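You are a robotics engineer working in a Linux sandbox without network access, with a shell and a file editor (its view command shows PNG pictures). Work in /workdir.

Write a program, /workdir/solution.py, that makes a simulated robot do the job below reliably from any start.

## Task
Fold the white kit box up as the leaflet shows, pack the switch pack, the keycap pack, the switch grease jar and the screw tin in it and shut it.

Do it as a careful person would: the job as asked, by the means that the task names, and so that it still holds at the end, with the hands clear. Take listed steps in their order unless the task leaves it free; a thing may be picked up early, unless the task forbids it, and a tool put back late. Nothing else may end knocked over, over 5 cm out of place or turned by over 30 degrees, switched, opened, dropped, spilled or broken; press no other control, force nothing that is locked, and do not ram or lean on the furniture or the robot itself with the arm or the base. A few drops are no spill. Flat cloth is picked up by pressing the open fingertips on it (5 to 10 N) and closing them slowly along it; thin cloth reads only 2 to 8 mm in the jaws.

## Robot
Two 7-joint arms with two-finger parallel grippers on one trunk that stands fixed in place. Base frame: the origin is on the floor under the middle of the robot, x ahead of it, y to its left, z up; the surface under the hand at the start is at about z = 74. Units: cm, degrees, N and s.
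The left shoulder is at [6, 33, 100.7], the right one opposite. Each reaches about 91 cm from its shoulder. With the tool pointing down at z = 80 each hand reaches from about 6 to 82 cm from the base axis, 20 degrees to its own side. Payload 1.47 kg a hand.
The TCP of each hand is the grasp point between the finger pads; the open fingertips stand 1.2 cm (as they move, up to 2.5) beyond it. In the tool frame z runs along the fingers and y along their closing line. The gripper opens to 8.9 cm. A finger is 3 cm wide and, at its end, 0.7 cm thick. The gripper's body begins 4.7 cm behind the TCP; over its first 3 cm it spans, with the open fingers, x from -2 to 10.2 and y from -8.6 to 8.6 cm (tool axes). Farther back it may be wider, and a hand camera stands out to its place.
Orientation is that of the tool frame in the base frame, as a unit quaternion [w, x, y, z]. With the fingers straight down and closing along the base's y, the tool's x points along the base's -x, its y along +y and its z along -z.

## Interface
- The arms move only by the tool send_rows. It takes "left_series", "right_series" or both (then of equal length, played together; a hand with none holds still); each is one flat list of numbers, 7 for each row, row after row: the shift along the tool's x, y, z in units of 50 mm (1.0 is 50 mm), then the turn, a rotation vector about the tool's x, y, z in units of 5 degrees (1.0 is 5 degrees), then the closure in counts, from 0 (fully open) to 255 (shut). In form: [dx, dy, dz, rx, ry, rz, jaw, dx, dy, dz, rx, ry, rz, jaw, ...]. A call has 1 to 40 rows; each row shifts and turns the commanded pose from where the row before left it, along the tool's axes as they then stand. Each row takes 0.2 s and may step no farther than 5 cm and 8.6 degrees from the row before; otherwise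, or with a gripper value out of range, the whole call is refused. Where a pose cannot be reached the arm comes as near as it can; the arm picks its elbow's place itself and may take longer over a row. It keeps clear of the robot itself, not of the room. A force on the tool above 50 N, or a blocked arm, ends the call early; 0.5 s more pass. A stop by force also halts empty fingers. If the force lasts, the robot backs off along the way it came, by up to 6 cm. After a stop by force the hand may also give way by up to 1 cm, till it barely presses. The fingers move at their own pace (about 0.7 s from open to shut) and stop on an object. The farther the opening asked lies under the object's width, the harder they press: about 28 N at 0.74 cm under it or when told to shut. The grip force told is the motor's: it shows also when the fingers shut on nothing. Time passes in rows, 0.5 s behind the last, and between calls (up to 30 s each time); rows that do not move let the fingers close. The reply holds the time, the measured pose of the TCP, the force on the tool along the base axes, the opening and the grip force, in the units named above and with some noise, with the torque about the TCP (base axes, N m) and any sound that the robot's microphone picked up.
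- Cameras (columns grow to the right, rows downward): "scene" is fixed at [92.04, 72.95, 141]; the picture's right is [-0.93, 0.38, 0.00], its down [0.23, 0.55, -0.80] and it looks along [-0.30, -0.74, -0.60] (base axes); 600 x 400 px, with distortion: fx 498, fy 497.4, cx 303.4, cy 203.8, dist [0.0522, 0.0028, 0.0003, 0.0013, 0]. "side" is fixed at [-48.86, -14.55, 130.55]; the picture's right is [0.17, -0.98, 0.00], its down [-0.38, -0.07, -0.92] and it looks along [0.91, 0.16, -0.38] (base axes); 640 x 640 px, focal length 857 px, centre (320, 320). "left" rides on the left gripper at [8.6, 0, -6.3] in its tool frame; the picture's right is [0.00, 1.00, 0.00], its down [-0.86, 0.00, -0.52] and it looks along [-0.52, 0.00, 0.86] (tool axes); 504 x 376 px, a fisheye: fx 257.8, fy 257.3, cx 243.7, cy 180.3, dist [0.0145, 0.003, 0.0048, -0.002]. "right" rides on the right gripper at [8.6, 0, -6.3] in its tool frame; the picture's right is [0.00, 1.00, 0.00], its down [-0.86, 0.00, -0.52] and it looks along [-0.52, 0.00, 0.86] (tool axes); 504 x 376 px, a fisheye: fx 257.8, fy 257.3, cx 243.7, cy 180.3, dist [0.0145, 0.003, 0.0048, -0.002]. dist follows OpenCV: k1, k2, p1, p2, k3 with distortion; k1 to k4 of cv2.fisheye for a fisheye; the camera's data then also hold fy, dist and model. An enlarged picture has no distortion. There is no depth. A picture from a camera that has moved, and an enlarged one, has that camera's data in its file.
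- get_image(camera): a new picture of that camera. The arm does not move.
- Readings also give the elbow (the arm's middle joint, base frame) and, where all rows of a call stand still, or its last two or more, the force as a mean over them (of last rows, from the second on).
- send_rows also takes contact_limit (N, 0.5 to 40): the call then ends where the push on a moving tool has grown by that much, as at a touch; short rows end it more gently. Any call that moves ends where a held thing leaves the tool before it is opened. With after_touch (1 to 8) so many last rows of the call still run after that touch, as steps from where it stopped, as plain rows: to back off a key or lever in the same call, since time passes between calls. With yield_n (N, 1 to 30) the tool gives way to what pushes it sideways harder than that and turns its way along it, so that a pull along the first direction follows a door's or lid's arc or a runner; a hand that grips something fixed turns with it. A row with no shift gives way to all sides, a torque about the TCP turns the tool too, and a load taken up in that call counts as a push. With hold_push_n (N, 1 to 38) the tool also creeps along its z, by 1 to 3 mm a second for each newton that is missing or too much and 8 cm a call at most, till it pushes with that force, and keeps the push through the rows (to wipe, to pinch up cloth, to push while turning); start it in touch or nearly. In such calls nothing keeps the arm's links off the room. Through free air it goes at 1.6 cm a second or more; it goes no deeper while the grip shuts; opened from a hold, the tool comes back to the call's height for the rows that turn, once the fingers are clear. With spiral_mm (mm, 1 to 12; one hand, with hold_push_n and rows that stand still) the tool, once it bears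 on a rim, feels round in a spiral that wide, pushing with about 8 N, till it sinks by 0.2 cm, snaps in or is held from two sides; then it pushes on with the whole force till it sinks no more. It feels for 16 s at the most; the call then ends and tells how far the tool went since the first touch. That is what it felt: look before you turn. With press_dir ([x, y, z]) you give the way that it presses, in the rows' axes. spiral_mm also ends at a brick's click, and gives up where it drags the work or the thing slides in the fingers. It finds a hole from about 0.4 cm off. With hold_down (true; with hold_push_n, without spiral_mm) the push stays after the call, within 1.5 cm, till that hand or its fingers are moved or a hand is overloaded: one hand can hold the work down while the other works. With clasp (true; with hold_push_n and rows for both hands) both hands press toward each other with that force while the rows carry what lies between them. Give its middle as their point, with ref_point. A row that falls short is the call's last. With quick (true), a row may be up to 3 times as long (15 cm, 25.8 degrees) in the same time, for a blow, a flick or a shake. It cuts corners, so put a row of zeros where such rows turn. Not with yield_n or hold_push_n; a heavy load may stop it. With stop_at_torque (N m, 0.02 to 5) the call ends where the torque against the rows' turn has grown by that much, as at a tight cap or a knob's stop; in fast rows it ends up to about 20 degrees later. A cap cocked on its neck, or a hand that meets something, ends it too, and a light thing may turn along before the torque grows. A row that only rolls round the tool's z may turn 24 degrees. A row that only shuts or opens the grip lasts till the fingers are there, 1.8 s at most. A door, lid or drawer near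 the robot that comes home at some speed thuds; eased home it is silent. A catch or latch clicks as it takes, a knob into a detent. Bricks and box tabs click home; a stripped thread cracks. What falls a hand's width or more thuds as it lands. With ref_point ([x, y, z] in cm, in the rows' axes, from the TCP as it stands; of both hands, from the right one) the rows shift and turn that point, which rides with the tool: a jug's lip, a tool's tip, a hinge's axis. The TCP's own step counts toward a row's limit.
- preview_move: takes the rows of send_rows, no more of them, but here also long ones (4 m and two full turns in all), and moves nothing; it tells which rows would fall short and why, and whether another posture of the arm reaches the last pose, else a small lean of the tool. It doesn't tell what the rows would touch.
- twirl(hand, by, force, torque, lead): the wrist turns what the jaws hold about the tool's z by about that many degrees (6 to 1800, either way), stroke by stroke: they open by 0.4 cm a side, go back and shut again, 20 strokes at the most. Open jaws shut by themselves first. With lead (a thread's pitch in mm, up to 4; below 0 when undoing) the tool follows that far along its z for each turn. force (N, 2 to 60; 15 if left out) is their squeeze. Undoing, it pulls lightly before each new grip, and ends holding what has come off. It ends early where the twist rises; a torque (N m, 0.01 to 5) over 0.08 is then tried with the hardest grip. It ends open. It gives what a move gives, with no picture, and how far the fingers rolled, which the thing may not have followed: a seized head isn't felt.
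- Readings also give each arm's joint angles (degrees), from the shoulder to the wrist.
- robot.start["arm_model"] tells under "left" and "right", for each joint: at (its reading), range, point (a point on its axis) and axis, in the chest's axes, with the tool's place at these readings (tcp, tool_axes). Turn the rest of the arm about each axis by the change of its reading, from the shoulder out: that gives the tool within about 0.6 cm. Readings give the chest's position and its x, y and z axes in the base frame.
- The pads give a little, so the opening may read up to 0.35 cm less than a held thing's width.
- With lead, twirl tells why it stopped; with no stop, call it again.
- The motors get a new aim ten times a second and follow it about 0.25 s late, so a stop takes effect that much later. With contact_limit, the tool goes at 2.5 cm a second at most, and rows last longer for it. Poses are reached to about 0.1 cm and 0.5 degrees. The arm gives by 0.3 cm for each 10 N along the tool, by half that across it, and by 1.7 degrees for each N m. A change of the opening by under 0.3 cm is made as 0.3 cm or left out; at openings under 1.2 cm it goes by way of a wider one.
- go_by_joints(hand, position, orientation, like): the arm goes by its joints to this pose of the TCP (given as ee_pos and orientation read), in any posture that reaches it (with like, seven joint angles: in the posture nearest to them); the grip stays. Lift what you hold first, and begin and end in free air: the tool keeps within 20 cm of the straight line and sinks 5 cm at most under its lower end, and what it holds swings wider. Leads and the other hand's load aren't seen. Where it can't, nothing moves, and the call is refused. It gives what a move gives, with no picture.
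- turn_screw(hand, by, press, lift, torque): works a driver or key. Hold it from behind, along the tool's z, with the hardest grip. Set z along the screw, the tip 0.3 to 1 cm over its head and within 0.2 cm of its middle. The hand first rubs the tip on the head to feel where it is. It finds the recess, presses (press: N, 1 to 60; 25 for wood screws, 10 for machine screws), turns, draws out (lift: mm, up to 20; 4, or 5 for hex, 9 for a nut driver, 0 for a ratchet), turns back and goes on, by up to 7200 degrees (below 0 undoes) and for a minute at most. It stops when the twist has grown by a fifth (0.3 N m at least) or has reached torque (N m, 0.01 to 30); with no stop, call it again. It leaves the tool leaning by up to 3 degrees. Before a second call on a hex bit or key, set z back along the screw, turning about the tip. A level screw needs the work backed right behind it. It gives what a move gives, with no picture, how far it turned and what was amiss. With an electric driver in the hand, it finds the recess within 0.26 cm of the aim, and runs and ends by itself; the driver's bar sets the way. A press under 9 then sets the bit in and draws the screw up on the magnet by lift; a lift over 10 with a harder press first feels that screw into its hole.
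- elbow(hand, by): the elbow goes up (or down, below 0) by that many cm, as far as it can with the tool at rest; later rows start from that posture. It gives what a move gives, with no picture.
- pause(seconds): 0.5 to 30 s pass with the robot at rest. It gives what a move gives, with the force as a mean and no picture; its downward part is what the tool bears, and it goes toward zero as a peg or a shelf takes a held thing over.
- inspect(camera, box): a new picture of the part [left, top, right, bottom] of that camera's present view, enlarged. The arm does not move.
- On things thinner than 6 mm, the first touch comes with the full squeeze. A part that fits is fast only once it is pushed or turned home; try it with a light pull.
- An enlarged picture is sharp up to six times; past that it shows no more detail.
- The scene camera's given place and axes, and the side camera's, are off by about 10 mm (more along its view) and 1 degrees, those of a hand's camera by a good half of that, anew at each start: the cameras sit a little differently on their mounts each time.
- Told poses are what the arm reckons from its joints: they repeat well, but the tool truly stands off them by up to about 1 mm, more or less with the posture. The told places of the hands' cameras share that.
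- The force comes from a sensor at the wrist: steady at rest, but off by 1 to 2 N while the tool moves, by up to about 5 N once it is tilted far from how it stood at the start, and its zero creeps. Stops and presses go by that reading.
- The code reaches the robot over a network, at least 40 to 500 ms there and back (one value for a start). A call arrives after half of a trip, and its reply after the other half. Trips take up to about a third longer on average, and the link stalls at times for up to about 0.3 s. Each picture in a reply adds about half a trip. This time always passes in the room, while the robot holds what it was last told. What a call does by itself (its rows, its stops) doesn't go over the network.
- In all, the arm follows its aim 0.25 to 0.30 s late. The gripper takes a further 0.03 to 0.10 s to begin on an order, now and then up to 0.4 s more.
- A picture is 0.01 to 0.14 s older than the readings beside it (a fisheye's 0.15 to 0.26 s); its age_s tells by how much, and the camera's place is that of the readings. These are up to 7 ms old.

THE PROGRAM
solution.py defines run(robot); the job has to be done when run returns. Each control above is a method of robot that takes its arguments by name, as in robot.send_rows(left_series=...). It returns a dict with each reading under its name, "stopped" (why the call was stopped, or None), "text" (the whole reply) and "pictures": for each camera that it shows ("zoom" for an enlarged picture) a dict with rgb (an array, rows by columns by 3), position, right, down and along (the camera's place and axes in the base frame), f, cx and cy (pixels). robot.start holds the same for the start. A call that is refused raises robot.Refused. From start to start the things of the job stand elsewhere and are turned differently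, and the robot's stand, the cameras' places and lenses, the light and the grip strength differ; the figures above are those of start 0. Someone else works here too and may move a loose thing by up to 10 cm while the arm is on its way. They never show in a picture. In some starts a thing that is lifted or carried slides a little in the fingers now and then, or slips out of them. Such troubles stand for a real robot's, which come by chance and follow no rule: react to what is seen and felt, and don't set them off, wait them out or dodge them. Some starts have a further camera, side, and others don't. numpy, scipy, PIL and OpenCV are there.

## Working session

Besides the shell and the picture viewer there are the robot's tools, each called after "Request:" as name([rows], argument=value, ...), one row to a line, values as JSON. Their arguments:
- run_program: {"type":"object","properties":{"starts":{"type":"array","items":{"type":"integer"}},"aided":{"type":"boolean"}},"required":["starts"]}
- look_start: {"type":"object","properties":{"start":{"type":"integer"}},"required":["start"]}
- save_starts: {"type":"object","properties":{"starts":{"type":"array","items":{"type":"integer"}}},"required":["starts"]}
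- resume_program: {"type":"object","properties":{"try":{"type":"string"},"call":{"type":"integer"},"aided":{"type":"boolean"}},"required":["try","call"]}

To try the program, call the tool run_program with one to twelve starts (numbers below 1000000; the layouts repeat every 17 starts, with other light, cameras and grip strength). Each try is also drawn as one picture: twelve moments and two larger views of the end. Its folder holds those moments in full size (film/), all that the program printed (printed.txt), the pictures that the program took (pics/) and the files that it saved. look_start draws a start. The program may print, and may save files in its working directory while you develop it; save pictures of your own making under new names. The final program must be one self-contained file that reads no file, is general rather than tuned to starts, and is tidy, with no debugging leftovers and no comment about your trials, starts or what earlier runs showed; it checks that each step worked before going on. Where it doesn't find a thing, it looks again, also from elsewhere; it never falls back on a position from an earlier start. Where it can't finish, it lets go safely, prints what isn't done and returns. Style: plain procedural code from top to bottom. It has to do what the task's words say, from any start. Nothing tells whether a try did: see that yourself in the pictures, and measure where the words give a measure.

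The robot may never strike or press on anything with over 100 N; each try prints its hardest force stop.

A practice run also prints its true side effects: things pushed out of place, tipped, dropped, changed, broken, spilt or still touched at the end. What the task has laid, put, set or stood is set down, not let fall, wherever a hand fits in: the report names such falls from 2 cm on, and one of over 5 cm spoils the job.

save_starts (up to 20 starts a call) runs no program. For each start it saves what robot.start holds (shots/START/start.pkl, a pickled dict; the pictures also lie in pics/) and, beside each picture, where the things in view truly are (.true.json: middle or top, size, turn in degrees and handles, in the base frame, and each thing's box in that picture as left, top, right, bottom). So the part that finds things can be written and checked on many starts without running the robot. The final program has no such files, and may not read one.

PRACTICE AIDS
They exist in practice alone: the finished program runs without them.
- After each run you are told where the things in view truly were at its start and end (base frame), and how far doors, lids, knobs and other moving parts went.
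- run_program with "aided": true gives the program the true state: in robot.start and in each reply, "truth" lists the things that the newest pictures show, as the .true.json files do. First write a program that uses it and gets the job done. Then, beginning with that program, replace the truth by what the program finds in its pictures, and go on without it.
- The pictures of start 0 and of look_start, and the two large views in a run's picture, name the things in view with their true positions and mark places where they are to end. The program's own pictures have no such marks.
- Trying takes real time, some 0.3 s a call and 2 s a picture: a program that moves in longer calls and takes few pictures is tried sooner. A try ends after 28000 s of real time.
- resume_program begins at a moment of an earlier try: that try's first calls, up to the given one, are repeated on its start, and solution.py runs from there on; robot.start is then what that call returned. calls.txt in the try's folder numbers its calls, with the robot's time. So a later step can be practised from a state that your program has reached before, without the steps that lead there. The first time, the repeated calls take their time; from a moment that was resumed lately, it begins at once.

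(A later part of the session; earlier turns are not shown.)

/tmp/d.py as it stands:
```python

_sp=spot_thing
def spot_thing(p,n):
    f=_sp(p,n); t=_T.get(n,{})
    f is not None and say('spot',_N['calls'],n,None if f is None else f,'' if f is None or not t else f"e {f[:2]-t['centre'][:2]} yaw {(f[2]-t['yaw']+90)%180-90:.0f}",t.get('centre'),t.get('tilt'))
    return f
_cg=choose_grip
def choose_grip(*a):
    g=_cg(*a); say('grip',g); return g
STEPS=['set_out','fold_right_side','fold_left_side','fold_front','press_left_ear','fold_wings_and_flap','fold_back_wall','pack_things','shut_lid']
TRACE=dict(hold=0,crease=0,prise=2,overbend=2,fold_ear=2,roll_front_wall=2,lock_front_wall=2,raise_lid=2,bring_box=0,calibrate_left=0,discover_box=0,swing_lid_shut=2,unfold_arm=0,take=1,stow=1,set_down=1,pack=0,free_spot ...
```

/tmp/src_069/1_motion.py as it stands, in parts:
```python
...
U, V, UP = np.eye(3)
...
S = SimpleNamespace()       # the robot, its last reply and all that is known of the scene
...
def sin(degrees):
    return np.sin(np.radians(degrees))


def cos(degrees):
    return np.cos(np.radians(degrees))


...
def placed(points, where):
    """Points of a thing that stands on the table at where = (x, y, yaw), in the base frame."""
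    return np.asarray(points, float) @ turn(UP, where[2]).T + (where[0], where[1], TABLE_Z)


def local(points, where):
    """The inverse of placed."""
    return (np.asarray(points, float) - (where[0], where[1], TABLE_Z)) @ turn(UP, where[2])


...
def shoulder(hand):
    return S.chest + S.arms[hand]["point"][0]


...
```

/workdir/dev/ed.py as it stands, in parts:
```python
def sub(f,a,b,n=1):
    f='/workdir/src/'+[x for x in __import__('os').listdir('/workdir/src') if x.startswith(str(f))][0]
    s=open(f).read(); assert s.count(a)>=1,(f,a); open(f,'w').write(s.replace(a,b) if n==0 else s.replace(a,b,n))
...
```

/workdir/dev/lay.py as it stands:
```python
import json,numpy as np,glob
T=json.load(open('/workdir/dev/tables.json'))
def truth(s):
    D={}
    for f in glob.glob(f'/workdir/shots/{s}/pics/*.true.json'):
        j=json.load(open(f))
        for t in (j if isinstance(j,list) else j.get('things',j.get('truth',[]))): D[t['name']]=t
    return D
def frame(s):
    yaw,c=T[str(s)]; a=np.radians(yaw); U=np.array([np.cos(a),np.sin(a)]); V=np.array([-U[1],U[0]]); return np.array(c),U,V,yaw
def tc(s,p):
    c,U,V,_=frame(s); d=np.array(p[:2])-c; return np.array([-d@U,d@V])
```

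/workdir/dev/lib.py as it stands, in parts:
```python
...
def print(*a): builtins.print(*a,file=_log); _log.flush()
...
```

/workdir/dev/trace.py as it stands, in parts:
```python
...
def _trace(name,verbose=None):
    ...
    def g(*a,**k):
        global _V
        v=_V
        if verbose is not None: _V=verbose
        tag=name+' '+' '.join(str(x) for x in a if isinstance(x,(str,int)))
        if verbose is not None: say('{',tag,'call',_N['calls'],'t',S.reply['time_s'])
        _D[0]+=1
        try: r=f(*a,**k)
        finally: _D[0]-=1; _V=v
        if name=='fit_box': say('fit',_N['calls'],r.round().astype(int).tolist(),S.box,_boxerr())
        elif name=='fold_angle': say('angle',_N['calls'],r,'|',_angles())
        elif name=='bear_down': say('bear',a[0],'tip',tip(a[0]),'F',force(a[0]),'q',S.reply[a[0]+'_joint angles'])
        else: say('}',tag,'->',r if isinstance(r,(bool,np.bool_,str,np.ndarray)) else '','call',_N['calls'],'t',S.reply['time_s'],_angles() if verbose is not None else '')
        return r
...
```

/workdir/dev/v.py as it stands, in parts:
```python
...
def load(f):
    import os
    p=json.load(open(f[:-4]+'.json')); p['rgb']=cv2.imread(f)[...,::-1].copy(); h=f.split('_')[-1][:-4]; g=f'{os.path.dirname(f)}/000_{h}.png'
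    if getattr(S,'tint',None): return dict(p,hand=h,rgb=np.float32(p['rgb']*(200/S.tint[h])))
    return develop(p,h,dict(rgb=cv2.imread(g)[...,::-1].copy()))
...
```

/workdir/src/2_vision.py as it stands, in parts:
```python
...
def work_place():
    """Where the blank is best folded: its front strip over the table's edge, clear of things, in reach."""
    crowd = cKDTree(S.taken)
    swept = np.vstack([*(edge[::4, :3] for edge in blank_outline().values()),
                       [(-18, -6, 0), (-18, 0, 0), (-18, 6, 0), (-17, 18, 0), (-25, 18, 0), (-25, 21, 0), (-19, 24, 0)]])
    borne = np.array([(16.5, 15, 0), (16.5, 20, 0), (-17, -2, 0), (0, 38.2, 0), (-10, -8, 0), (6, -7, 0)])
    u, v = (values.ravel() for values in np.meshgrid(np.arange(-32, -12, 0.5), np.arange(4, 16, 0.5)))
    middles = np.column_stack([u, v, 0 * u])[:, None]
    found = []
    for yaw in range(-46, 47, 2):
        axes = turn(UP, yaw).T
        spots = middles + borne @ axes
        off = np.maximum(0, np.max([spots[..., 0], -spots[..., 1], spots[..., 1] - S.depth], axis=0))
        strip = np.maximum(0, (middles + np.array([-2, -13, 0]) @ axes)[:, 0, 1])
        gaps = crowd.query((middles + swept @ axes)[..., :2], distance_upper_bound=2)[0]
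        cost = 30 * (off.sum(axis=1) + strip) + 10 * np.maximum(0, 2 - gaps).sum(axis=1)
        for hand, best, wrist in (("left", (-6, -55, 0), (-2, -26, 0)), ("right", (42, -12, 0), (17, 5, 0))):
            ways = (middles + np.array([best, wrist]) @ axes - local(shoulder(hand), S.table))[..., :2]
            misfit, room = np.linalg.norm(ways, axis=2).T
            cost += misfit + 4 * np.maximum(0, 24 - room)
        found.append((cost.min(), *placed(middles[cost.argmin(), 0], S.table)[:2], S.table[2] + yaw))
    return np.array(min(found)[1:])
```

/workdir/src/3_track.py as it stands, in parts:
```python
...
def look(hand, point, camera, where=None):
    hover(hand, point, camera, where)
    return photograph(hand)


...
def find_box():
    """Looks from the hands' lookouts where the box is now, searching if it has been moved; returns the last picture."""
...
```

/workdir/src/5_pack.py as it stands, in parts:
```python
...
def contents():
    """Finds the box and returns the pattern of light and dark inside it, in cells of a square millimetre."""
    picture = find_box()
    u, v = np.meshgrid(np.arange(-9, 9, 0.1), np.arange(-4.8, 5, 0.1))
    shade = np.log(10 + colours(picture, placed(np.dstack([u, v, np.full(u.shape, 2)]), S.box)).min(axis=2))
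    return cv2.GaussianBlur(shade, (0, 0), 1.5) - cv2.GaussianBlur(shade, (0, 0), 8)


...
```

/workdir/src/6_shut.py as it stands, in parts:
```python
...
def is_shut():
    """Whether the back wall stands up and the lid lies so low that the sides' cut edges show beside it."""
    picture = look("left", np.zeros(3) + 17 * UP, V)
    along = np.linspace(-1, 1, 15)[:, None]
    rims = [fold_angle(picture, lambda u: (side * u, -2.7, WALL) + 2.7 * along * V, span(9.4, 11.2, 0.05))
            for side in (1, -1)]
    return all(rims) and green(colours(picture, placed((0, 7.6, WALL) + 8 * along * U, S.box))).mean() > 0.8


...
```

```bash
cd /workdir; cat > /tmp/wp.py <<'E'
exec(open('/workdir/dev/v.py').read())
import lay
d=pickle.load(open('runs/052_start1/state1.pkl','rb')); vars(S).update(d)
for s in range(17):
    c,Uu,Vv,yaw=lay.frame(s); S.table=np.r_[c,yaw]; S.depth=48
    pts=[(-l,28.8+k) for l in range(40,82) for k in range(0,15,3)]
    for n,t in lay.truth(s).items():
        if n in('switch pack','keycap pack','switch grease jar','screw tin'):
            q=lay.tc(s,t['centre']); r=3.8 if 'pack' in n else 2.3
            pts+=[(-q[0]+r*cos(a),q[1]+r*sin(a)) for a in range(0,360,30)]
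    S.taken=np.array(pts); w=work_place()
    print(s,'L',local(shoulder('left'),w)[:2].round(),'R',local(shoulder('right'),w)[:2].round(),'in table',local(np.r_[w[:2],74],S.table)[:2],w[2]-yaw,'wrist',placed((-2,-26,0),w)[:2], 'box',w)
E
python3 /tmp/wp.py; grep -l "robot's body" runs/06*/log.txt; grep -h "robot's body" runs/06*/log.txt | cut -c1-200 | head
```

```text
0 L [-12. -53.] R [ 42. -13.] in table [-16.    9.5] 8.0 wrist [21.72  9.53] box [  41.43   -7.55 -126.5 ]
1 L [-10. -63.] R [ 42. -23.] in table [-16.    9.5] 8.0 wrist [30.25  3.76] box [  49.66  -13.66 -127.5 ]
2 L [ -2. -59.] R [ 45. -13.] in table [-16.5   9. ] 0.0 wrist [29.26  9.66] box [  46.4    -9.99 -134.5 ]
3 L [ -8. -57.] R [37. -8.] in table [-18.   8.] -2.0 wrist [22.22  6.35] box [  38.48  -14.03 -137.  ]
4 L [-11. -49.] R [ 43. -10.] in table [-19.5  10. ] 10.0 wrist [19.35 12.58] box [  39.35   -4.15 -125.5 ]
5 L [-17. -63.] R [ 36. -23.] in table [-15.5   9.5] 8.0 wrist [26.42 -0.81] box [  45.98  -18.06 -127.  ]
6 L [-10. -54.] R [37. -8.] in table [-19.5   9. ] 0.0 wrist [20.17  7.91] box [  37.65  -11.44 -133.5 ]
7 L [-14. -53.] R [ 38. -13.] in table [-16.    9.5] 8.0 wrist [19.91  6.9 ] box [  39.32  -10.52 -127.5 ]
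8 L [ -6. -63.] R [ 37. -13.] in table [-21.    7.5] -4.0 wrist [27.05  2.59] box [  42.41  -18.48 -139.5 ]
9 L [ -2. -58.] R [ 45. -12.] in table [-16.5   9. ] 0.0 wrist [28.96 10.  ] box [  45.93   -9.8  -135.  ]
10 L [ -8. -58.] R [ 46. -20.] in table [-19.5  10. ] 10.0 wrist [28.61  9.57] box [  48.76   -6.98 -125.  ]
11 L [-12. -47.] R [ 42. -10.] in table [-16.  10.] 10.0 wrist [18.01 12.58] box [  38.3    -3.79 -124.5 ]
12 L [ -5. -53.] R [43. -9.] in table [-16.    9.5] 2.0 wrist [23.95 11.98] box [  41.77   -7.06 -132.5 ]
13 L [-30. -51.] R [ 30. -23.] in table [-24.   9.] -26.0 wrist [16.72 -3.17] box [  39.32  -16.17 -115.5 ]
14 L [-10. -58.] R [ 43. -18.] in table [-16.    9.5] 8.0 wrist [26.77  7.54] box [  46.33   -9.7  -127.  ]
15 L [ -4. -58.] R [ 42. -12.] in table [-16.5   9. ] 0.0 wrist [27.16  8.6 ] box [  44.13  -11.2  -135.  ]
16 L [-10. -49.] R [ 43. -10.] in table [-15.5  10. ] 10.0 wrist [19.67 12.89] box [  39.67   -3.83 -125.5 ]
runs/069_start50/log.txt
  >> 178 ["left hand out of reach, approached as far as the arm can: row 15 (row 15: the arm would meet the robot's body; short by 1.3 cm and 0.0 degrees)"]
```

```bash
cd /workdir; sed -i 's/cost += misfit + 4 \* np.maximum(0, 24 - room)/cost += misfit + 4 * np.maximum(0, least - room)/; s/for hand, best, wrist in (("left", (-6, -55, 0), (-2, -26, 0)), ("right", (42, -12, 0), (17, 5, 0))):/for hand, best, wrist, least in (("left", (-6, -55, 0), (-2, -26, 0), 26), ("right", (42, -12, 0), (17, 5, 0), 24)):/' src/2_vision.py; python3 /tmp/wp.py; grep -h -A1 "fold_front call" runs/06[569]_start{4,6,13,50,66}/log.txt 2>/dev/null | grep fit;  grep -h ">>" runs/06[56]_start{4,6,13}/log.txt 2>/dev/null| grep -v click | cut -c1-220
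```

```text
0 L [-12. -53.] R [ 42. -13.] in table [-16.    9.5] 8.0 wrist [21.72  9.53] box [  41.43   -7.55 -126.5 ]
1 L [-10. -63.] R [ 42. -23.] in table [-16.    9.5] 8.0 wrist [30.25  3.76] box [  49.66  -13.66 -127.5 ]
2 L [ -2. -59.] R [ 45. -13.] in table [-16.5   9. ] 0.0 wrist [29.26  9.66] box [  46.4    -9.99 -134.5 ]
3 L [ -8. -57.] R [37. -8.] in table [-18.   8.] -2.0 wrist [22.22  6.35] box [  38.48  -14.03 -137.  ]
4 L [-11. -49.] R [ 43. -10.] in table [-19.5  10. ] 10.0 wrist [19.35 12.58] box [  39.35   -4.15 -125.5 ]
5 L [-17. -63.] R [ 36. -23.] in table [-15.5   9.5] 8.0 wrist [26.42 -0.81] box [  45.98  -18.06 -127.  ]
6 L [-10. -54.] R [37. -8.] in table [-19.5   9. ] 0.0 wrist [20.17  7.91] box [  37.65  -11.44 -133.5 ]
7 L [-14. -53.] R [ 38. -13.] in table [-16.    9.5] 8.0 wrist [19.91  6.9 ] box [  39.32  -10.52 -127.5 ]
8 L [ -6. -63.] R [ 37. -13.] in table [-21.    7.5] -4.0 wrist [27.05  2.59] box [  42.41  -18.48 -139.5 ]
9 L [ -2. -58.] R [ 45. -12.] in table [-16.5   9. ] 0.0 wrist [28.96 10.  ] box [  45.93   -9.8  -135.  ]
10 L [ -8. -58.] R [ 46. -20.] in table [-19.5  10. ] 10.0 wrist [28.61  9.57] box [  48.76   -6.98 -125.  ]
11 L [-22. -45.] R [ 38. -18.] in table [-14.5  11. ] 20.0 wrist [15.13  7.04] box [  37.96   -5.56 -114.5 ]
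12 L [ -5. -53.] R [43. -9.] in table [-16.    9.5] 2.0 wrist [23.95 11.98] box [  41.77   -7.06 -132.5 ]
13 L [-30. -51.] R [ 30. -23.] in table [-24.   9.] -26.0 wrist [16.72 -3.17] box [  39.32  -16.17 -115.5 ]
14 L [-10. -58.] R [ 43. -18.] in table [-16.    9.5] 8.0 wrist [26.77  7.54] box [  46.33   -9.7  -127.  ]
15 L [ -4. -58.] R [ 42. -12.] in table [-16.5   9. ] 0.0 wrist [27.16  8.6 ] box [  44.13  -11.2  -135.  ]
16 L [-13. -49.] R [ 42. -12.] in table [-14.5  10.5] 12.0 wrist [18.73 11.13] box [  39.31   -4.89 -123.5 ]
  >> 196 ['left hand out of reach, approached as far as the arm can: row 1 (row 1: joint 7 at its end (1 is at the shoulder); short by 0.4 cm and 1.0 degrees)']
  >> 132 ['stopped in row 4 (left hand): the force on the tool passed its limit at 50 N (the readings are from after the stop); the commanded pose is now the measured one']
  >> 153 ['stopped in row 8 (right hand): the force on the tool passed its limit at 50 N (the readings are from after the stop); the commanded pose is now the measured one']
```

```bash
cd /workdir; sed -i 's/cost += misfit + 4 \* np.maximum(0, least - room)/cost += misfit + 4 * np.maximum(0, 24 - room)/; s/for hand, best, wrist, least in (("left", (-6, -55, 0), (-2, -26, 0), 26), ("right", (42, -12, 0), (17, 5, 0), 24)):/for hand, best, wrist in (("left", (-6, -55, 0), (-2, -26, 0)), ("right", (42, -12, 0), (17, 5, 0))):/' src/2_vision.py; diff src/2_vision.py /tmp/src_069/2_vision.py
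cat > /tmp/e.py <<'E'
exec(open('dev/ed.py').read())
sub(6,'''    picture = look("left", np.zeros(3) + 17 * UP, V)
''','''    picture = find_box()
''')
E
python3 /tmp/e.py
sed -i "s/r if isinstance(r,(bool,np.bool_,str,np.ndarray)) else ''/r if isinstance(r,(bool,np.bool_,str)) or isinstance(r,np.ndarray) and r.size<9 else ''/" dev/trace.py
dev/build.sh /tmp/d.py
```

```text
153c153
<     return angles[shown.argmax()] if shown.max() > max(0.055, np.percentile(shown, 70) + 0.07) else 0
---
>     return angles[shown.argmax()] if shown.max() > BROWN else 0
```

Request:
run_program(starts=[20,27,28,31,39,30,43,34], aided=true)

```text
start 20: the program ran to its end; ended at 968 s after 526 calls; force stops 0; side effects: none; picture: runs/070_start20/film.png
truly, at the start (base frame, cm): white kit box middle [54.9, -20.7, 74.1], turned -137.0 degrees; switch pack middle [64.3, -2.8, 74.9], turned -39.0 degrees; white kit box inside top [55.0, -20.8, 74.3], turned -137.0 degrees; keycap pack middle [72.5, 0.6, 74.8], turned -86.0 degrees; switch grease jar middle [54.6, 1.6, 75.0], turned -69.0 degrees; screw tin middle [65.5, 7.3, 74.8], turned -32.0 degrees; white kit box right front ear middle [39.7, -22.8, 74.1], turned to -0.0 degrees (shut 90.0, open 0.0); white kit box front wall middle [49.0, -14.4, 74.1], turned to -0.0 degrees (shut 90.0, open 0.0); white kit box right side middle [45.6, -29.2, 74.1], turned to 0.0 degrees (shut 90.0, open 0.0); white kit box wall top middle [47.2, -12.4, 74.1], turned to -0.0 degrees (shut 90.0, open 0.0); white kit box inner wall middle [45.4, -10.4, 74.1], turned to -0.0 degrees (shut 90.0, open 0.0); white kit box right back ear middle [51.4, -35.5, 74.1], turned to 0.0 degrees (shut 90.0, open 0.0); white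 kit box back wall middle [60.7, -27.0, 74.1], turned to -0.0 degrees (shut 90.0, open 0.0); white kit box left front ear middle [58.1, -5.8, 74.1], turned to -0.0 degrees (shut 90.0, open 0.0); white kit box left side middle [64.1, -12.2, 74.1], turned to 0.0 degrees (shut 90.0, open 0.0); white kit box right lid wing middle [57.9, -40.9, 74.1], turned to 0.0 degrees (shut 90.0, open 0.0)
truly, at the end (base frame, cm): white kit box middle [40.0, -15.2, 74.1], turned -130.0 degrees; switch pack middle [43.7, -11.3, 75.2], turned -39.0 degrees; white kit box inside top [40.1, -15.4, 74.3], turned -130.0 degrees; keycap pack middle [41.2, -15.1, 75.1], turned -39.0 degrees; switch grease jar middle [35.5, -17.9, 75.3], turned -69.0 degrees; screw tin middle [38.6, -20.7, 75.1], turned -42.0 degrees; white kit box lid middle [40.5, -15.7, 79.0], turned to 92.2 degrees (shut 90.0, open 0.0); white kit box wall top middle [35.5, -11.5, 79.0], turned to 81.3 degrees (shut 90.0, open 0.0); white kit box lid flap middle [36.1, -12.0, 77.1], turned to 87.4 degrees (shut 90.0, open 0.0); white kit box inner wall middle [35.7, -11.7, 76.7], turned to 97.7 degrees (shut 90.0, open 0.0); white kit box front wall middle [35.2, -11.3, 76.6], turned to 89.5 degrees (shut 90.0, open 0.0); white kit box right lid wing middle [34.0, -23.0, 77.2], turned to 87.7 degrees (shut 90.0, open 0.0); white kit box left front ear middle [40.1, -5.9, 76.6], turned to 89.6 degrees (shut 90.0, open 0.0); white kit box right front ear middle [30.8, -17.1, 76.6], turned to 89.6 degrees (shut 90.0, open 0.0); white kit box back wall middle [44.8, -19.3, 76.6], turned to 87.3 degrees (shut 90.0, open 0.0); white kit box left side middle [46.5, -7.4, 76.6], turned to 89.5 degrees (shut 90.0, open 0.0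)
truly, parts that move: white kit box right front ear turns from 90 (shut) to 0 (open) degrees: -0 at the start, -8.1 to 127.1 on the way, 89.6 at the end; white kit box front wall turns from 90 (shut) to 0 (open) degrees: -0 at the start, -0 to 92.9 on the way, 89.5 at the end; white kit box right side turns from 90 (shut) to 0 (open) degrees: 0 at the start, 0 to 138.4 on the way, 89.5 at the end; white kit box wall top turns from 90 (shut) to 0 (open) degrees: -0 at the start, -0.4 to 97.8 on the way, 81.3 at the end; white kit box inner wall turns from 90 (shut) to 0 (open) degrees: -0 at the start, -0.1 to 108.4 on the way, 97.7 at the end; white kit box right back ear turns from 90 (shut) to 0 (open) degrees: 0 at the start, -8.1 to 168.9 on the way, 88.9 at the end; white kit box back wall turns from 90 (shut) to 0 (open) degrees: -0 at the start, -0.1 to 87.3 on the way, 87.3 at the end; white kit box left front ear turns from 90 (shut) to 0 (open) degrees: -0 at the start, -8 to 129.5 on the way, 89.6 at the end

start 27: the program ran to its end; ended at 1082 s after 547 calls; force stops 0; side effects: none; picture: runs/070_start27/film.png
truly, at the start (base frame, cm): white kit box middle [51.4, -8.5, 74.1], turned -124.0 degrees; switch pack middle [84.7, 17.5, 74.9], turned 153.0 degrees; white kit box inside top [51.6, -8.6, 74.3], turned -124.0 degrees; keycap pack middle [70.6, 19.6, 74.8], turned -62.0 degrees; switch grease jar middle [69.2, 8.7, 75.0], turned -55.0 degrees; screw tin middle [73.4, 1.8, 74.8], turned 36.0 degrees; white kit box right back ear middle [51.6, -23.7, 74.1], turned to 0.0 degrees (shut 90.0, open 0.0); white kit box right side middle [44.5, -19.0, 74.1], turned to 0.0 degrees (shut 90.0, open 0.0); white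 kit box back wall middle [58.6, -13.3, 74.1], turned to -0.0 degrees (shut 90.0, open 0.0); white kit box right lid wing middle [59.2, -27.4, 74.1], turned to 0.0 degrees (shut 90.0, open 0.0); white kit box right front ear middle [37.2, -14.1, 74.1], turned to -0.0 degrees (shut 90.0, open 0.0); white kit box lid middle [65.3, -17.7, 74.1], turned to -0.0 degrees (shut 90.0, open 0.0); white kit box front wall middle [44.3, -3.8, 74.1], turned to -0.0 degrees (shut 90.0, open 0.0); white kit box wall top middle [42.0, -2.3, 74.1], turned to -0.0 degrees (shut 90.0, open 0.0); white kit box left front ear middle [51.1, 6.8, 74.1], turned to -0.0 degrees (shut 90.0, open 0.0); white kit box inner wall middle [39.7, -0.8, 74.1], turned to -0.0 degrees (shut 90.0, open 0.0)
truly, at the end (base frame, cm): white kit box middle [43.9, -12.2, 74.1], turned -124.0 degrees; switch pack middle [47.0, -7.7, 75.2], turned 147.0 degrees; white kit box inside top [44.1, -12.3, 74.3], turned -124.0 degrees; keycap pack middle [45.0, -12.0, 75.1], turned -33.0 degrees; switch grease jar middle [39.6, -15.3, 75.3], turned -57.0 degrees; screw tin middle [43.2, -17.9, 75.1], turned 46.0 degrees; white kit box lid middle [44.5, -12.6, 79.0], turned to 92.2 degrees (shut 90.0, open 0.0); white kit box wall top middle [39.0, -8.9, 79.0], turned to 81.9 degrees (shut 90.0, open 0.0); white kit box lid flap middle [39.7, -9.4, 77.1], turned to 87.4 degrees (shut 90.0, open 0.0); white kit box inner wall middle [39.4, -9.2, 76.7], turned to 97.2 degrees (shut 90.0, open 0.0); white kit box front wall middle [38.8, -8.8, 76.6], turned to 89.5 degrees (shut 90.0, open 0.0); white kit box back wall middle [49.1, -15.6, 76.6], turned to 87.3 degrees (shut 90.0, open 0.0); white kit box left front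 ear middle [43.1, -2.9, 76.6], turned to 89.6 degrees (shut 90.0, open 0.0); white kit box right front ear middle [35.0, -15.0, 76.6], turned to 89.6 degrees (shut 90.0, open 0.0); white kit box left lid wing middle [49.7, -4.3, 77.2], turned to 87.8 degrees (shut 90.0, open 0.0); white kit box right lid wing middle [38.9, -20.6, 77.2], turned to 87.7 degrees (shut 90.0, open 0.0)
truly, parts that move: white kit box right back ear turns from 90 (shut) to 0 (open) degrees: 0 at the start, -11.2 to 168 on the way, 88.7 at the end; white kit box right side turns from 90 (shut) to 0 (open) degrees: 0 at the start, 0 to 139.9 on the way, 89.5 at the end; white kit box back wall turns from 90 (shut) to 0 (open) degrees: -0 at the start, -0.1 to 87.3 on the way, 87.3 at the end; white kit box right lid wing turns from 90 (shut) to 0 (open) degrees: 0 at the start, 0 to 146.9 on the way, 87.7 at the end; white kit box right front ear turns from 90 (shut) to 0 (open) degrees: -0 at the start, -11.2 to 128.8 on the way, 89.6 at the end; white kit box lid turns from 90 (shut) to 0 (open) degrees: -0 at the start, -0.2 to 92.9 on the way, 92.2 at the end; white kit box front wall turns from 90 (shut) to 0 (open) degrees: -0 at the start, -0 to 92.5 on the way, 89.5 at the end; white kit box wall top turns from 90 (shut) to 0 (open) degrees: -0 at the start, -0.2 to 98.1 on the way, 81.9 at the end

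start 28: the program ran to its end; ended at 1098 s after 559 calls; force stops 0; side effects: none; picture: runs/070_start28/film.png
truly, at the start (base frame, cm): white kit box middle [52.7, -7.2, 74.1], turned -139.0 degrees; switch pack middle [65.8, 9.1, 74.9], turned -143.0 degrees; white kit box inside top [52.8, -7.3, 74.3], turned -139.0 degrees; keycap pack middle [67.2, 19.9, 74.8], turned -39.0 degrees; switch grease jar middle [60.6, 12.9, 75.0], turned -80.0 degrees; screw tin middle [54.8, 16.1, 74.8], turned -49.0 degrees; white kit box right front ear middle [37.5, -8.8, 74.1], turned to -0.0 degrees (shut 90.0, open 0.0); white kit box right side middle [43.2, -15.4, 74.1], turned to 0.0 degrees (shut 90.0, open 0.0); white kit box front wall middle [47.1, -0.7, 74.1], turned to -0.0 degrees (shut 90.0, open 0.0); white kit box wall top middle [45.3, 1.4, 74.1], turned to -0.0 degrees (shut 90.0, open 0.0); white kit box inner wall middle [43.6, 3.4, 74.1], turned to -0.0 degrees (shut 90.0, open 0.0); white kit box right back ear middle [48.8, -21.9, 74.1], turned to 0.0 degrees (shut 90.0, open 0.0); white kit box left front ear middle [56.5, 7.6, 74.1], turned to -0.0 degrees (shut 90.0, open 0.0); white kit box back wall middle [58.3, -13.7, 74.1], turned to -0.0 degrees (shut 90.0, open 0.0); white kit box right lid wing middle [55.1, -27.5, 74.1], turned to 0.0 degrees (shut 90.0, open 0.0); white kit box lid middle [63.6, -19.8, 74.1], turned to -0.0 degrees (shut 90.0, open 0.0)
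truly, at the end (base frame, cm): white kit box middle [37.0, -5.4, 74.1], turned -125.0 degrees; switch pack middle [40.4, -1.4, 75.2], turned 145.0 degrees; white kit box inside top [37.1, -5.5, 74.3], turned -125.0 degrees; keycap pack middle [38.1, -5.3, 75.1], turned -35.0 degrees; switch grease jar middle [32.5, -8.5, 75.3], turned -86.0 degrees; screw tin middle [35.9, -11.2, 75.1], turned -54.0 degrees; white kit box lid middle [37.6, -5.8, 79.0], turned to 92.3 degrees (shut 90.0, open 0.0); white kit box wall top middle [32.2, -2.0, 79.0], turned to 80.7 degrees (shut 90.0, open 0.0); white kit box lid flap middle [32.9, -2.5, 77.0], turned to 87.3 degrees (shut 90.0, open 0.0); white kit box inner wall middle [32.5, -2.2, 76.7], turned to 98.3 degrees (shut 90.0, open 0.0); white kit box front wall middle [31.9, -1.8, 76.6], turned to 89.5 degrees (shut 90.0, open 0.0); white kit box right front ear middle [28.0, -7.9, 76.6], turned to 89.6 degrees (shut 90.0, open 0.0); white kit box back wall middle [42.1, -9.0, 76.6], turned to 87.3 degrees (shut 90.0, open 0.0); white kit box left front ear middle [36.4, 3.9, 76.6], turned to 89.6 degrees (shut 90.0, open 0.0); white kit box right lid wing middle [31.7, -13.6, 77.2], turned to 87.7 degrees (shut 90.0, open 0.0); white kit box left lid wing middle [42.9, 2.3, 77.2], turned to 90.7 degrees (shut 90.0, open 0.0)
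truly, parts that move: white kit box right front ear turns from 90 (shut) to 0 (open) degrees: -0 at the start, -7.8 to 132.8 on the way, 89.6 at the end; white kit box right side turns from 90 (shut) to 0 (open) degrees: 0 at the start, 0 to 138.3 on the way, 89.5 at the end; white kit box front wall turns from 90 (shut) to 0 (open) degrees: -0 at the start, -0 to 92.9 on the way, 89.5 at the end; white kit box wall top turns from 90 (shut) to 0 (open) degrees: -0 at the start, -0 to 97.8 on the way, 80.7 at the end; white kit box inner wall turns from 90 (shut) to 0 (open) degrees: -0 at the start, -0.1 to 108.7 on the way, 98.3 at the end; white kit box right back ear turns from 90 (shut) to 0 (open) degrees: 0 at the start, -7.7 to 171.5 on the way, 90.7 at the end; white kit box left front ear turns from 90 (shut) to 0 (open) degrees: -0 at the start, -8.4 to 131 on the way, 89.6 at the end; white kit box back wall turns from 90 (shut) to 0 (open) degrees: -0 at the start, -0.3 to 87.3 on the way, 87.3 at the end
At the front wall: the left hand ran into something.
At the front wall: the left hand could not get to its place (out of reach).

start 31: the program ran to its end; ended at 1012 s after 569 calls; force stops 0; side effects: none; picture: runs/070_start31/film.png
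truly, at the start (base frame, cm): white kit box middle [57.4, -11.5, 74.1], turned -135.0 degrees; switch pack middle [72.0, 15.6, 74.9], turned -156.0 degrees; white kit box inside top [57.5, -11.6, 74.3], turned -135.0 degrees; keycap pack middle [82.7, 13.5, 74.8], turned -166.0 degrees; switch grease jar middle [71.7, 5.4, 75.0], turned -75.0 degrees; screw tin middle [76.3, 22.5, 74.8], turned -79.0 degrees; white kit box right side middle [48.5, -20.4, 74.1], turned to 0.0 degrees (shut 90.0, open 0.0); white kit box right front ear middle [42.3, -14.2, 74.1], turned to -0.0 degrees (shut 90.0, open 0.0); white kit box right back ear middle [54.5, -26.4, 74.1], turned to 0.0 degrees (shut 90.0, open 0.0); white kit box front wall middle [51.3, -5.4, 74.1], turned to -0.0 degrees (shut 90.0, open 0.0); white kit box wall top middle [49.3, -3.5, 74.1], turned to -0.0 degrees (shut 90.0, open 0.0); white kit box back wall middle [63.4, -17.6, 74.1], turned to -0.0 degrees (shut 90.0, open 0.0); white kit box right lid wing middle [61.2, -31.5, 74.1], turned to 0.0 degrees (shut 90.0, open 0.0); white kit box inner wall middle [47.4, -1.6, 74.1], turned to -0.0 degrees (shut 90.0, open 0.0); white kit box lid middle [69.1, -23.2, 74.1], turned to -0.0 degrees (shut 90.0, open 0.0); white kit box left side middle [66.2, -2.6, 74.1], turned to 0.0 degrees (shut 90.0, open 0.0)
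truly, at the end (base frame, cm): white kit box middle [44.9, -9.9, 74.1], turned -132.0 degrees; switch pack middle [48.8, -5.8, 75.2], turned 138.0 degrees; white kit box inside top [45.1, -10.0, 74.3], turned -132.0 degrees; keycap pack middle [46.2, -9.9, 75.1], turned -42.0 degrees; switch grease jar middle [40.3, -12.4, 75.3], turned -72.0 degrees; screw tin middle [43.3, -15.3, 75.1], turned -76.0 degrees; white kit box lid middle [45.5, -10.4, 79.0], turned to 91.7 degrees (shut 90.0, open 0.0); white kit box wall top middle [40.6, -6.0, 79.0], turned to 80.8 degrees (shut 90.0, open 0.0); white kit box lid flap middle [41.2, -6.6, 77.2], turned to 87.8 degrees (shut 90.0, open 0.0); white kit box inner wall middle [40.8, -6.3, 76.7], turned to 98.3 degrees (shut 90.0, open 0.0); white kit box front wall middle [40.3, -5.8, 76.6], turned to 89.5 degrees (shut 90.0, open 0.0); white kit box left lid wing middle [51.6, -3.0, 77.3], turned to 92.3 degrees (shut 90.0, open 0.0); white kit box right lid wing middle [38.8, -17.5, 77.3], turned to 87.7 degrees (shut 90.0, open 0.0); white kit box left front ear middle [45.4, -0.6, 76.6], turned to 89.6 degrees (shut 90.0, open 0.0); white kit box back wall middle [49.6, -14.1, 76.6], turned to 87.3 degrees (shut 90.0, open 0.0); white kit box right front ear middle [35.8, -11.5, 76.6], turned to 89.6 degrees (shut 90.0, open 0.0)
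truly, parts that move: white kit box right side turns from 90 (shut) to 0 (open) degrees: 0 at the start, 0 to 140.1 on the way, 89.5 at the end; white kit box right front ear turns from 90 (shut) to 0 (open) degrees: -0 at the start, -11.6 to 131.6 on the way, 89.6 at the end; white kit box right back ear turns from 90 (shut) to 0 (open) degrees: 0 at the start, -11.5 to 171 on the way, 90.1 at the end; white kit box front wall turns from 90 (shut) to 0 (open) degrees: -0 at the start, -0 to 93 on the way, 89.5 at the end; white kit box wall top turns from 90 (shut) to 0 (open) degrees: -0 at the start, -0.4 to 97.8 on the way, 80.8 at the end; white kit box back wall turns from 90 (shut) to 0 (open) degrees: -0 at the start, -0.4 to 87.3 on the way, 87.3 at the end; white kit box right lid wing turns from 90 (shut) to 0 (open) degrees: 0 at the start, 0 to 148.2 on the way, 87.7 at the end; white kit box inner wall turns from 90 (shut) to 0 (open) degrees: -0 at the start, -0.4 to 109.5 on the way, 98.3 at the end

start 39: the program ran to its end; ended at 1082 s after 555 calls; force stops 0; side effects: none; picture: runs/070_start39/film.png
truly, at the start (base frame, cm): white kit box middle [53.9, -22.9, 74.1], turned -116.0 degrees; switch pack middle [67.5, -6.3, 74.9], turned -109.0 degrees; white kit box inside top [54.1, -23.0, 74.3], turned -116.0 degrees; keycap pack middle [80.7, 15.0, 74.8], turned -100.0 degrees; switch grease jar middle [77.3, 0.8, 75.0], turned 160.0 degrees; screw tin middle [64.2, 1.3, 74.8], turned -150.0 degrees; white kit box right front ear middle [40.5, -30.3, 74.1], turned to -0.0 degrees (shut 90.0, open 0.0); white kit box right side middle [48.3, -34.2, 74.1], turned to 0.0 degrees (shut 90.0, open 0.0); white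 kit box front wall middle [46.2, -19.1, 74.1], turned to -0.0 degrees (shut 90.0, open 0.0); white kit box wall top middle [43.8, -17.9, 74.1], turned to -0.0 degrees (shut 90.0, open 0.0); white kit box inner wall middle [41.4, -16.7, 74.1], turned to -0.0 degrees (shut 90.0, open 0.0); white kit box right back ear middle [56.0, -38.0, 74.1], turned to 0.0 degrees (shut 90.0, open 0.0); white kit box back wall middle [61.6, -26.8, 74.1], turned to -0.0 degrees (shut 90.0, open 0.0); white kit box left front ear middle [51.7, -7.8, 74.1], turned to -0.0 degrees (shut 90.0, open 0.0); white kit box left side middle [59.5, -11.7, 74.1], turned to 0.0 degrees (shut 90.0, open 0.0); white kit box right lid wing middle [64.0, -40.7, 74.1], turned to 0.0 degrees (shut 90.0, open 0.0)
truly, at the end (base frame, cm): white kit box middle [45.4, -18.6, 74.1], turned -123.0 degrees; switch pack middle [48.7, -14.2, 75.2], turned -33.0 degrees; white kit box inside top [45.5, -18.7, 74.3], turned -123.0 degrees; keycap pack middle [46.7, -18.5, 75.1], turned -34.0 degrees; switch grease jar middle [41.3, -21.7, 75.3], turned -157.0 degrees; screw tin middle [44.5, -24.2, 75.1], turned -143.0 degrees; white kit box lid middle [46.0, -19.0, 79.0], turned to 91.7 degrees (shut 90.0, open 0.0); white kit box wall top middle [40.5, -15.4, 79.0], turned to 80.9 degrees (shut 90.0, open 0.0); white kit box lid flap middle [41.2, -15.9, 77.2], turned to 87.8 degrees (shut 90.0, open 0.0); white kit box inner wall middle [40.8, -15.6, 76.7], turned to 98.2 degrees (shut 90.0, open 0.0); white kit box front wall middle [40.2, -15.2, 76.6], turned to 89.5 degrees (shut 90.0, open 0.0); white kit box left front ear middle [44.5, -9.4, 76.6], turned to 89.6 degrees (shut 90.0, open 0.0); white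 kit box back wall middle [50.6, -22.1, 76.6], turned to 87.3 degrees (shut 90.0, open 0.0); white kit box right front ear middle [36.5, -21.5, 76.6], turned to 89.6 degrees (shut 90.0, open 0.0); white kit box left lid wing middle [51.1, -10.7, 77.3], turned to 87.7 degrees (shut 90.0, open 0.0); white kit box right lid wing middle [40.4, -27.0, 77.3], turned to 87.7 degrees (shut 90.0, open 0.0)
truly, parts that move: white kit box right front ear turns from 90 (shut) to 0 (open) degrees: -0 at the start, -9.4 to 130.9 on the way, 89.6 at the end; white kit box right side turns from 90 (shut) to 0 (open) degrees: 0 at the start, 0 to 139.1 on the way, 89.5 at the end; white kit box front wall turns from 90 (shut) to 0 (open) degrees: -0 at the start, -0 to 93.6 on the way, 89.5 at the end; white kit box wall top turns from 90 (shut) to 0 (open) degrees: -0 at the start, -0 to 98.7 on the way, 80.9 at the end; white kit box inner wall turns from 90 (shut) to 0 (open) degrees: -0 at the start, -0 to 108.9 on the way, 98.2 at the end; white kit box right back ear turns from 90 (shut) to 0 (open) degrees: 0 at the start, -9.4 to 168.6 on the way, 88.9 at the end; white kit box back wall turns from 90 (shut) to 0 (open) degrees: -0 at the start, -0.1 to 87.3 on the way, 87.3 at the end; white kit box left front ear turns from 90 (shut) to 0 (open) degrees: -0 at the start, -6.1 to 135 on the way, 89.6 at the end

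start 30: the program ran to its end; ended at 1018 s after 498 calls; force stops 0; side effects: none; picture: runs/070_start30/film.png
truly, at the start (base frame, cm): white kit box middle [43.1, -17.9, 74.1], turned -80.0 degrees; switch pack middle [36.7, 7.1, 74.9], turned 129.0 degrees; white kit box inside top [43.3, -17.9, 74.3], turned -80.0 degrees; keycap pack middle [46.4, 5.8, 74.8], turned -97.0 degrees; switch grease jar middle [53.8, 22.8, 75.0], turned 82.0 degrees; screw tin middle [53.0, 5.3, 74.8], turned 20.0 degrees; white kit box back wall middle [51.5, -16.3, 74.1], turned to -0.0 degrees (shut 90.0, open 0.0); white kit box lid middle [59.4, -14.9, 74.1], turned to -0.0 degrees (shut 90.0, open 0.0); white kit box right back ear middle [53.7, -28.7, 74.1], turned to 0.0 degrees (shut 90.0, open 0.0); white kit box right lid wing middle [61.8, -26.1, 74.1], turned to 0.0 degrees (shut 90.0, open 0.0); white kit box right side middle [45.4, -30.3, 74.1], turned to 0.0 degrees (shut 90.0, open 0.0); white kit box lid flap middle [66.9, -13.5, 74.1], turned to 0.0 degrees (shut 90.0, open 0.0); white kit box left lid wing middle [57.6, -3.6, 74.1], turned to 0.0 degrees (shut 90.0, open 0.0); white kit box left back ear middle [49.2, -4.0, 74.1], turned to 0.0 degrees (shut 90.0, open 0.0); white kit box front wall middle [34.6, -19.5, 74.1], turned to -0.0 degrees (shut 90.0, open 0.0); white kit box left side middle [40.8, -5.5, 74.1], turned to 0.0 degrees (shut 90.0, open 0.0)
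truly, at the end (base frame, cm): white kit box middle [39.5, -15.8, 74.1], turned -123.0 degrees; switch pack middle [42.6, -11.4, 75.2], turned 147.0 degrees; white kit box inside top [39.6, -15.9, 74.3], turned -123.0 degrees; keycap pack middle [40.7, -15.8, 75.1], turned -33.0 degrees; switch grease jar middle [35.3, -19.0, 75.3], turned 90.0 degrees; screw tin middle [38.7, -21.4, 75.1], turned 2.0 degrees; white kit box lid middle [40.1, -16.2, 79.1], turned to 91.5 degrees (shut 90.0, open 0.0); white kit box wall top middle [34.6, -12.6, 79.0], turned to 81.7 degrees (shut 90.0, open 0.0); white kit box lid flap middle [35.3, -13.0, 77.2], turned to 87.9 degrees (shut 90.0, open 0.0); white kit box inner wall middle [34.9, -12.8, 76.7], turned to 97.3 degrees (shut 90.0, open 0.0); white kit box front wall middle [34.3, -12.4, 76.6], turned to 89.4 degrees (shut 90.0, open 0.0); white kit box left front ear middle [38.5, -6.5, 76.6], turned to 89.6 degrees (shut 90.0, open 0.0); white kit box right front ear middle [30.6, -18.7, 76.6], turned to 89.6 degrees (shut 90.0, open 0.0); white kit box back wall middle [44.7, -19.2, 76.6], turned to 87.3 degrees (shut 90.0, open 0.0); white kit box left lid wing middle [45.1, -7.8, 77.3], turned to 87.8 degrees (shut 90.0, open 0.0); white kit box right lid wing middle [34.5, -24.2, 77.3], turned to 87.7 degrees (shut 90.0, open 0.0)
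truly, parts that move: white kit box back wall turns from 90 (shut) to 0 (open) degrees: -0 at the start, -0.2 to 87.3 on the way, 87.3 at the end; white kit box lid turns from 90 (shut) to 0 (open) degrees: -0 at the start, -0.1 to 92.9 on the way, 91.5 at the end; white kit box right back ear turns from 90 (shut) to 0 (open) degrees: 0 at the start, -11.6 to 170.2 on the way, 90.2 at the end; white kit box right lid wing turns from 90 (shut) to 0 (open) degrees: 0 at the start, 0 to 146.2 on the way, 87.7 at the end; white kit box right side turns from 90 (shut) to 0 (open) degrees: 0 at the start, 0 to 140.1 on the way, 89.5 at the end; white kit box lid flap turns from 90 (shut) to 0 (open) degrees: 0 at the start, 0 to 131.7 on the way, 87.9 at the end; white kit box left lid wing turns from 90 (shut) to 0 (open) degrees: 0 at the start, 0 to 148.6 on the way, 87.8 at the end; white kit box left back ear turns from 90 (shut) to 0 (open) degrees: 0 at the start, -7.2 to 171.8 on the way, 89.4 at the end

start 43: the program ran to its end; ended at 1109 s after 569 calls; force stops 0; side effects: none; picture: runs/070_start43/film.png
truly, at the start (base frame, cm): white kit box middle [53.4, -11.2, 74.1], turned -141.0 degrees; switch pack middle [73.4, 1.1, 74.9], turned -156.0 degrees; white kit box inside top [53.5, -11.4, 74.3], turned -141.0 degrees; keycap pack middle [87.6, 13.3, 74.8], turned -11.0 degrees; switch grease jar middle [70.0, 16.4, 75.0], turned -173.0 degrees; screw tin middle [77.6, 17.8, 74.8], turned 48.0 degrees; white kit box right side middle [43.7, -19.2, 74.1], turned to 0.0 degrees (shut 90.0, open 0.0); white kit box right front ear middle [38.2, -12.4, 74.1], turned to -0.0 degrees (shut 90.0, open 0.0); white kit box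 front wall middle [48.0, -4.6, 74.1], turned to -0.0 degrees (shut 90.0, open 0.0); white kit box wall top middle [46.3, -2.5, 74.1], turned to -0.0 degrees (shut 90.0, open 0.0); white kit box right back ear middle [49.1, -25.8, 74.1], turned to 0.0 degrees (shut 90.0, open 0.0); white kit box inner wall middle [44.6, -0.4, 74.1], turned to -0.0 degrees (shut 90.0, open 0.0); white kit box back wall middle [58.8, -17.9, 74.1], turned to -0.0 degrees (shut 90.0, open 0.0); white kit box right lid wing middle [55.2, -31.6, 74.1], turned to 0.0 degrees (shut 90.0, open 0.0); white kit box left side middle [63.2, -3.3, 74.1], turned to 0.0 degrees (shut 90.0, open 0.0); white kit box left front ear middle [57.7, 3.5, 74.1], turned to -0.0 degrees (shut 90.0, open 0.0)
truly, at the end (base frame, cm): white kit box middle [44.5, -10.2, 74.1], turned -130.0 degrees; switch pack middle [48.3, -6.2, 75.2], turned -39.0 degrees; white kit box inside top [44.6, -10.3, 74.3], turned -130.0 degrees; keycap pack middle [45.8, -10.3, 75.1], turned 141.0 degrees; switch grease jar middle [40.2, -12.9, 75.3], turned 173.0 degrees; screw tin middle [43.2, -15.8, 75.1], turned 41.0 degrees; white kit box lid middle [45.1, -10.7, 79.1], turned to 91.7 degrees (shut 90.0, open 0.0); white kit box wall top middle [40.0, -6.5, 79.0], turned to 80.9 degrees (shut 90.0, open 0.0); white kit box lid flap middle [40.6, -7.0, 77.2], turned to 87.8 degrees (shut 90.0, open 0.0); white kit box inner wall middle [40.3, -6.7, 76.7], turned to 98.1 degrees (shut 90.0, open 0.0); white kit box front wall middle [39.7, -6.3, 76.6], turned to 89.5 degrees (shut 90.0, open 0.0); white kit box left lid wing middle [51.0, -3.0, 77.3], turned to 88.9 degrees (shut 90.0, open 0.0); white kit box right lid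 wing middle [38.6, -18.0, 77.3], turned to 87.7 degrees (shut 90.0, open 0.0); white kit box back wall middle [49.3, -14.2, 76.6], turned to 87.3 degrees (shut 90.0, open 0.0); white kit box left front ear middle [44.6, -0.9, 76.6], turned to 89.6 degrees (shut 90.0, open 0.0); white kit box right front ear middle [35.4, -12.1, 76.6], turned to 89.6 degrees (shut 90.0, open 0.0)
truly, parts that move: white kit box right side turns from 90 (shut) to 0 (open) degrees: 0 at the start, 0 to 139.3 on the way, 89.5 at the end; white kit box right front ear turns from 90 (shut) to 0 (open) degrees: -0 at the start, -10 to 131.1 on the way, 89.6 at the end; white kit box front wall turns from 90 (shut) to 0 (open) degrees: -0 at the start, -0.1 to 90.5 on the way, 89.5 at the end; white kit box wall top turns from 90 (shut) to 0 (open) degrees: -0 at the start, -0.6 to 98.6 on the way, 80.9 at the end; white kit box right back ear turns from 90 (shut) to 0 (open) degrees: 0 at the start, -10 to 168.5 on the way, 89.3 at the end; white kit box inner wall turns from 90 (shut) to 0 (open) degrees: -0 at the start, -0.4 to 107.8 on the way, 98.1 at the end; white kit box back wall turns from 90 (shut) to 0 (open) degrees: -0 at the start, -0.2 to 87.3 on the way, 87.3 at the end; white kit box right lid wing turns from 90 (shut) to 0 (open) degrees: 0 at the start, 0 to 144.1 on the way, 87.7 at the end

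start 34: the program ran to its end; ended at 982 s after 555 calls; force stops 0; side effects: none; picture: runs/070_start34/film.png
truly, at the start (base frame, cm): white kit box middle [52.8, -9.9, 74.1], turned -123.0 degrees; switch pack middle [75.5, 6.0, 74.9], turned 62.0 degrees; white kit box inside top [53.0, -10.0, 74.3], turned -123.0 degrees; keycap pack middle [67.8, 19.0, 74.8], turned 1.0 degrees; switch grease jar middle [58.3, 11.6, 75.0], turned -107.0 degrees; screw tin middle [72.2, 11.8, 74.8], turned -147.0 degrees; white kit box right side middle [46.0, -20.5, 74.1], turned to 0.0 degrees (shut 90.0, open 0.0); white kit box right front ear middle [38.7, -15.8, 74.1], turned to -0.0 degrees (shut 90.0, open 0.0); white kit box right back ear middle [53.2, -25.1, 74.1], turned to 0.0 degrees (shut 90.0, open 0.0); white kit box front wall middle [45.6, -5.3, 74.1], turned to -0.0 degrees (shut 90.0, open 0.0); white kit box wall top middle [43.3, -3.8, 74.1], turned to -0.0 degrees (shut 90.0, open 0.0); white kit box back wall middle [60.0, -14.6, 74.1], turned to -0.0 degrees (shut 90.0, open 0.0); white kit box inner wall middle [41.0, -2.4, 74.1], turned to -0.0 degrees (shut 90.0, open 0.0); white kit box right lid wing middle [60.9, -28.7, 74.1], turned to 0.0 degrees (shut 90.0, open 0.0); white kit box lid middle [66.8, -18.9, 74.1], turned to -0.0 degrees (shut 90.0, open 0.0); white kit box left side middle [59.6, 0.6, 74.1], turned to 0.0 degrees (shut 90.0, open 0.0)
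truly, at the end (base frame, cm): white kit box middle [40.6, -7.0, 74.1], turned -130.0 degrees; switch pack middle [44.1, -3.0, 75.2], turned 140.0 degrees; white kit box inside top [40.7, -7.1, 74.3], turned -130.0 degrees; keycap pack middle [41.7, -7.1, 75.1], turned 140.0 degrees; switch grease jar middle [36.0, -9.8, 75.3], turned -119.0 degrees; screw tin middle [39.0, -12.6, 75.1], turned -145.0 degrees; white kit box lid middle [41.2, -7.5, 79.0], turned to 91.8 degrees (shut 90.0, open 0.0); white kit box wall top middle [36.1, -3.3, 79.0], turned to 81.9 degrees (shut 90.0, open 0.0); white kit box lid flap middle [36.8, -3.8, 77.2], turned to 87.7 degrees (shut 90.0, open 0.0); white kit box inner wall middle [36.4, -3.5, 76.7], turned to 97.2 degrees (shut 90.0, open 0.0); white kit box front wall middle [35.9, -3.1, 76.6], turned to 89.5 degrees (shut 90.0, open 0.0); white kit box right lid wing middle [34.7, -14.8, 77.3], turned to 87.7 degrees (shut 90.0, open 0.0); white kit box left lid wing middle [47.1, 0.1, 77.3], turned to 93.0 degrees (shut 90.0, open 0.0); white kit box right front ear middle [31.5, -8.9, 76.6], turned to 89.6 degrees (shut 90.0, open 0.0); white kit box left front ear middle [40.8, 2.3, 76.6], turned to 89.6 degrees (shut 90.0, open 0.0); white kit box back wall middle [45.4, -11.1, 76.6], turned to 87.3 degrees (shut 90.0, open 0.0)
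truly, parts that move: white kit box right side turns from 90 (shut) to 0 (open) degrees: 0 at the start, 0 to 138.7 on the way, 89.5 at the end; white kit box right front ear turns from 90 (shut) to 0 (open) degrees: -0 at the start, -8.7 to 130.2 on the way, 89.6 at the end; white kit box right back ear turns from 90 (shut) to 0 (open) degrees: 0 at the start, -8.7 to 172 on the way, 91.2 at the end; white kit box front wall turns from 90 (shut) to 0 (open) degrees: -0 at the start, -0.1 to 92.7 on the way, 89.5 at the end; white kit box wall top turns from 90 (shut) to 0 (open) degrees: -0 at the start, -0.5 to 98 on the way, 81.9 at the end; white kit box back wall turns from 90 (shut) to 0 (open) degrees: -0 at the start, -0.1 to 87.3 on the way, 87.3 at the end; white kit box inner wall turns from 90 (shut) to 0 (open) degrees: -0 at the start, -0.2 to 108.9 on the way, 97.2 at the end; white kit box right lid wing turns from 90 (shut) to 0 (open) degrees: 0 at the start, 0 to 145.2 on the way, 87.7 at the end
```

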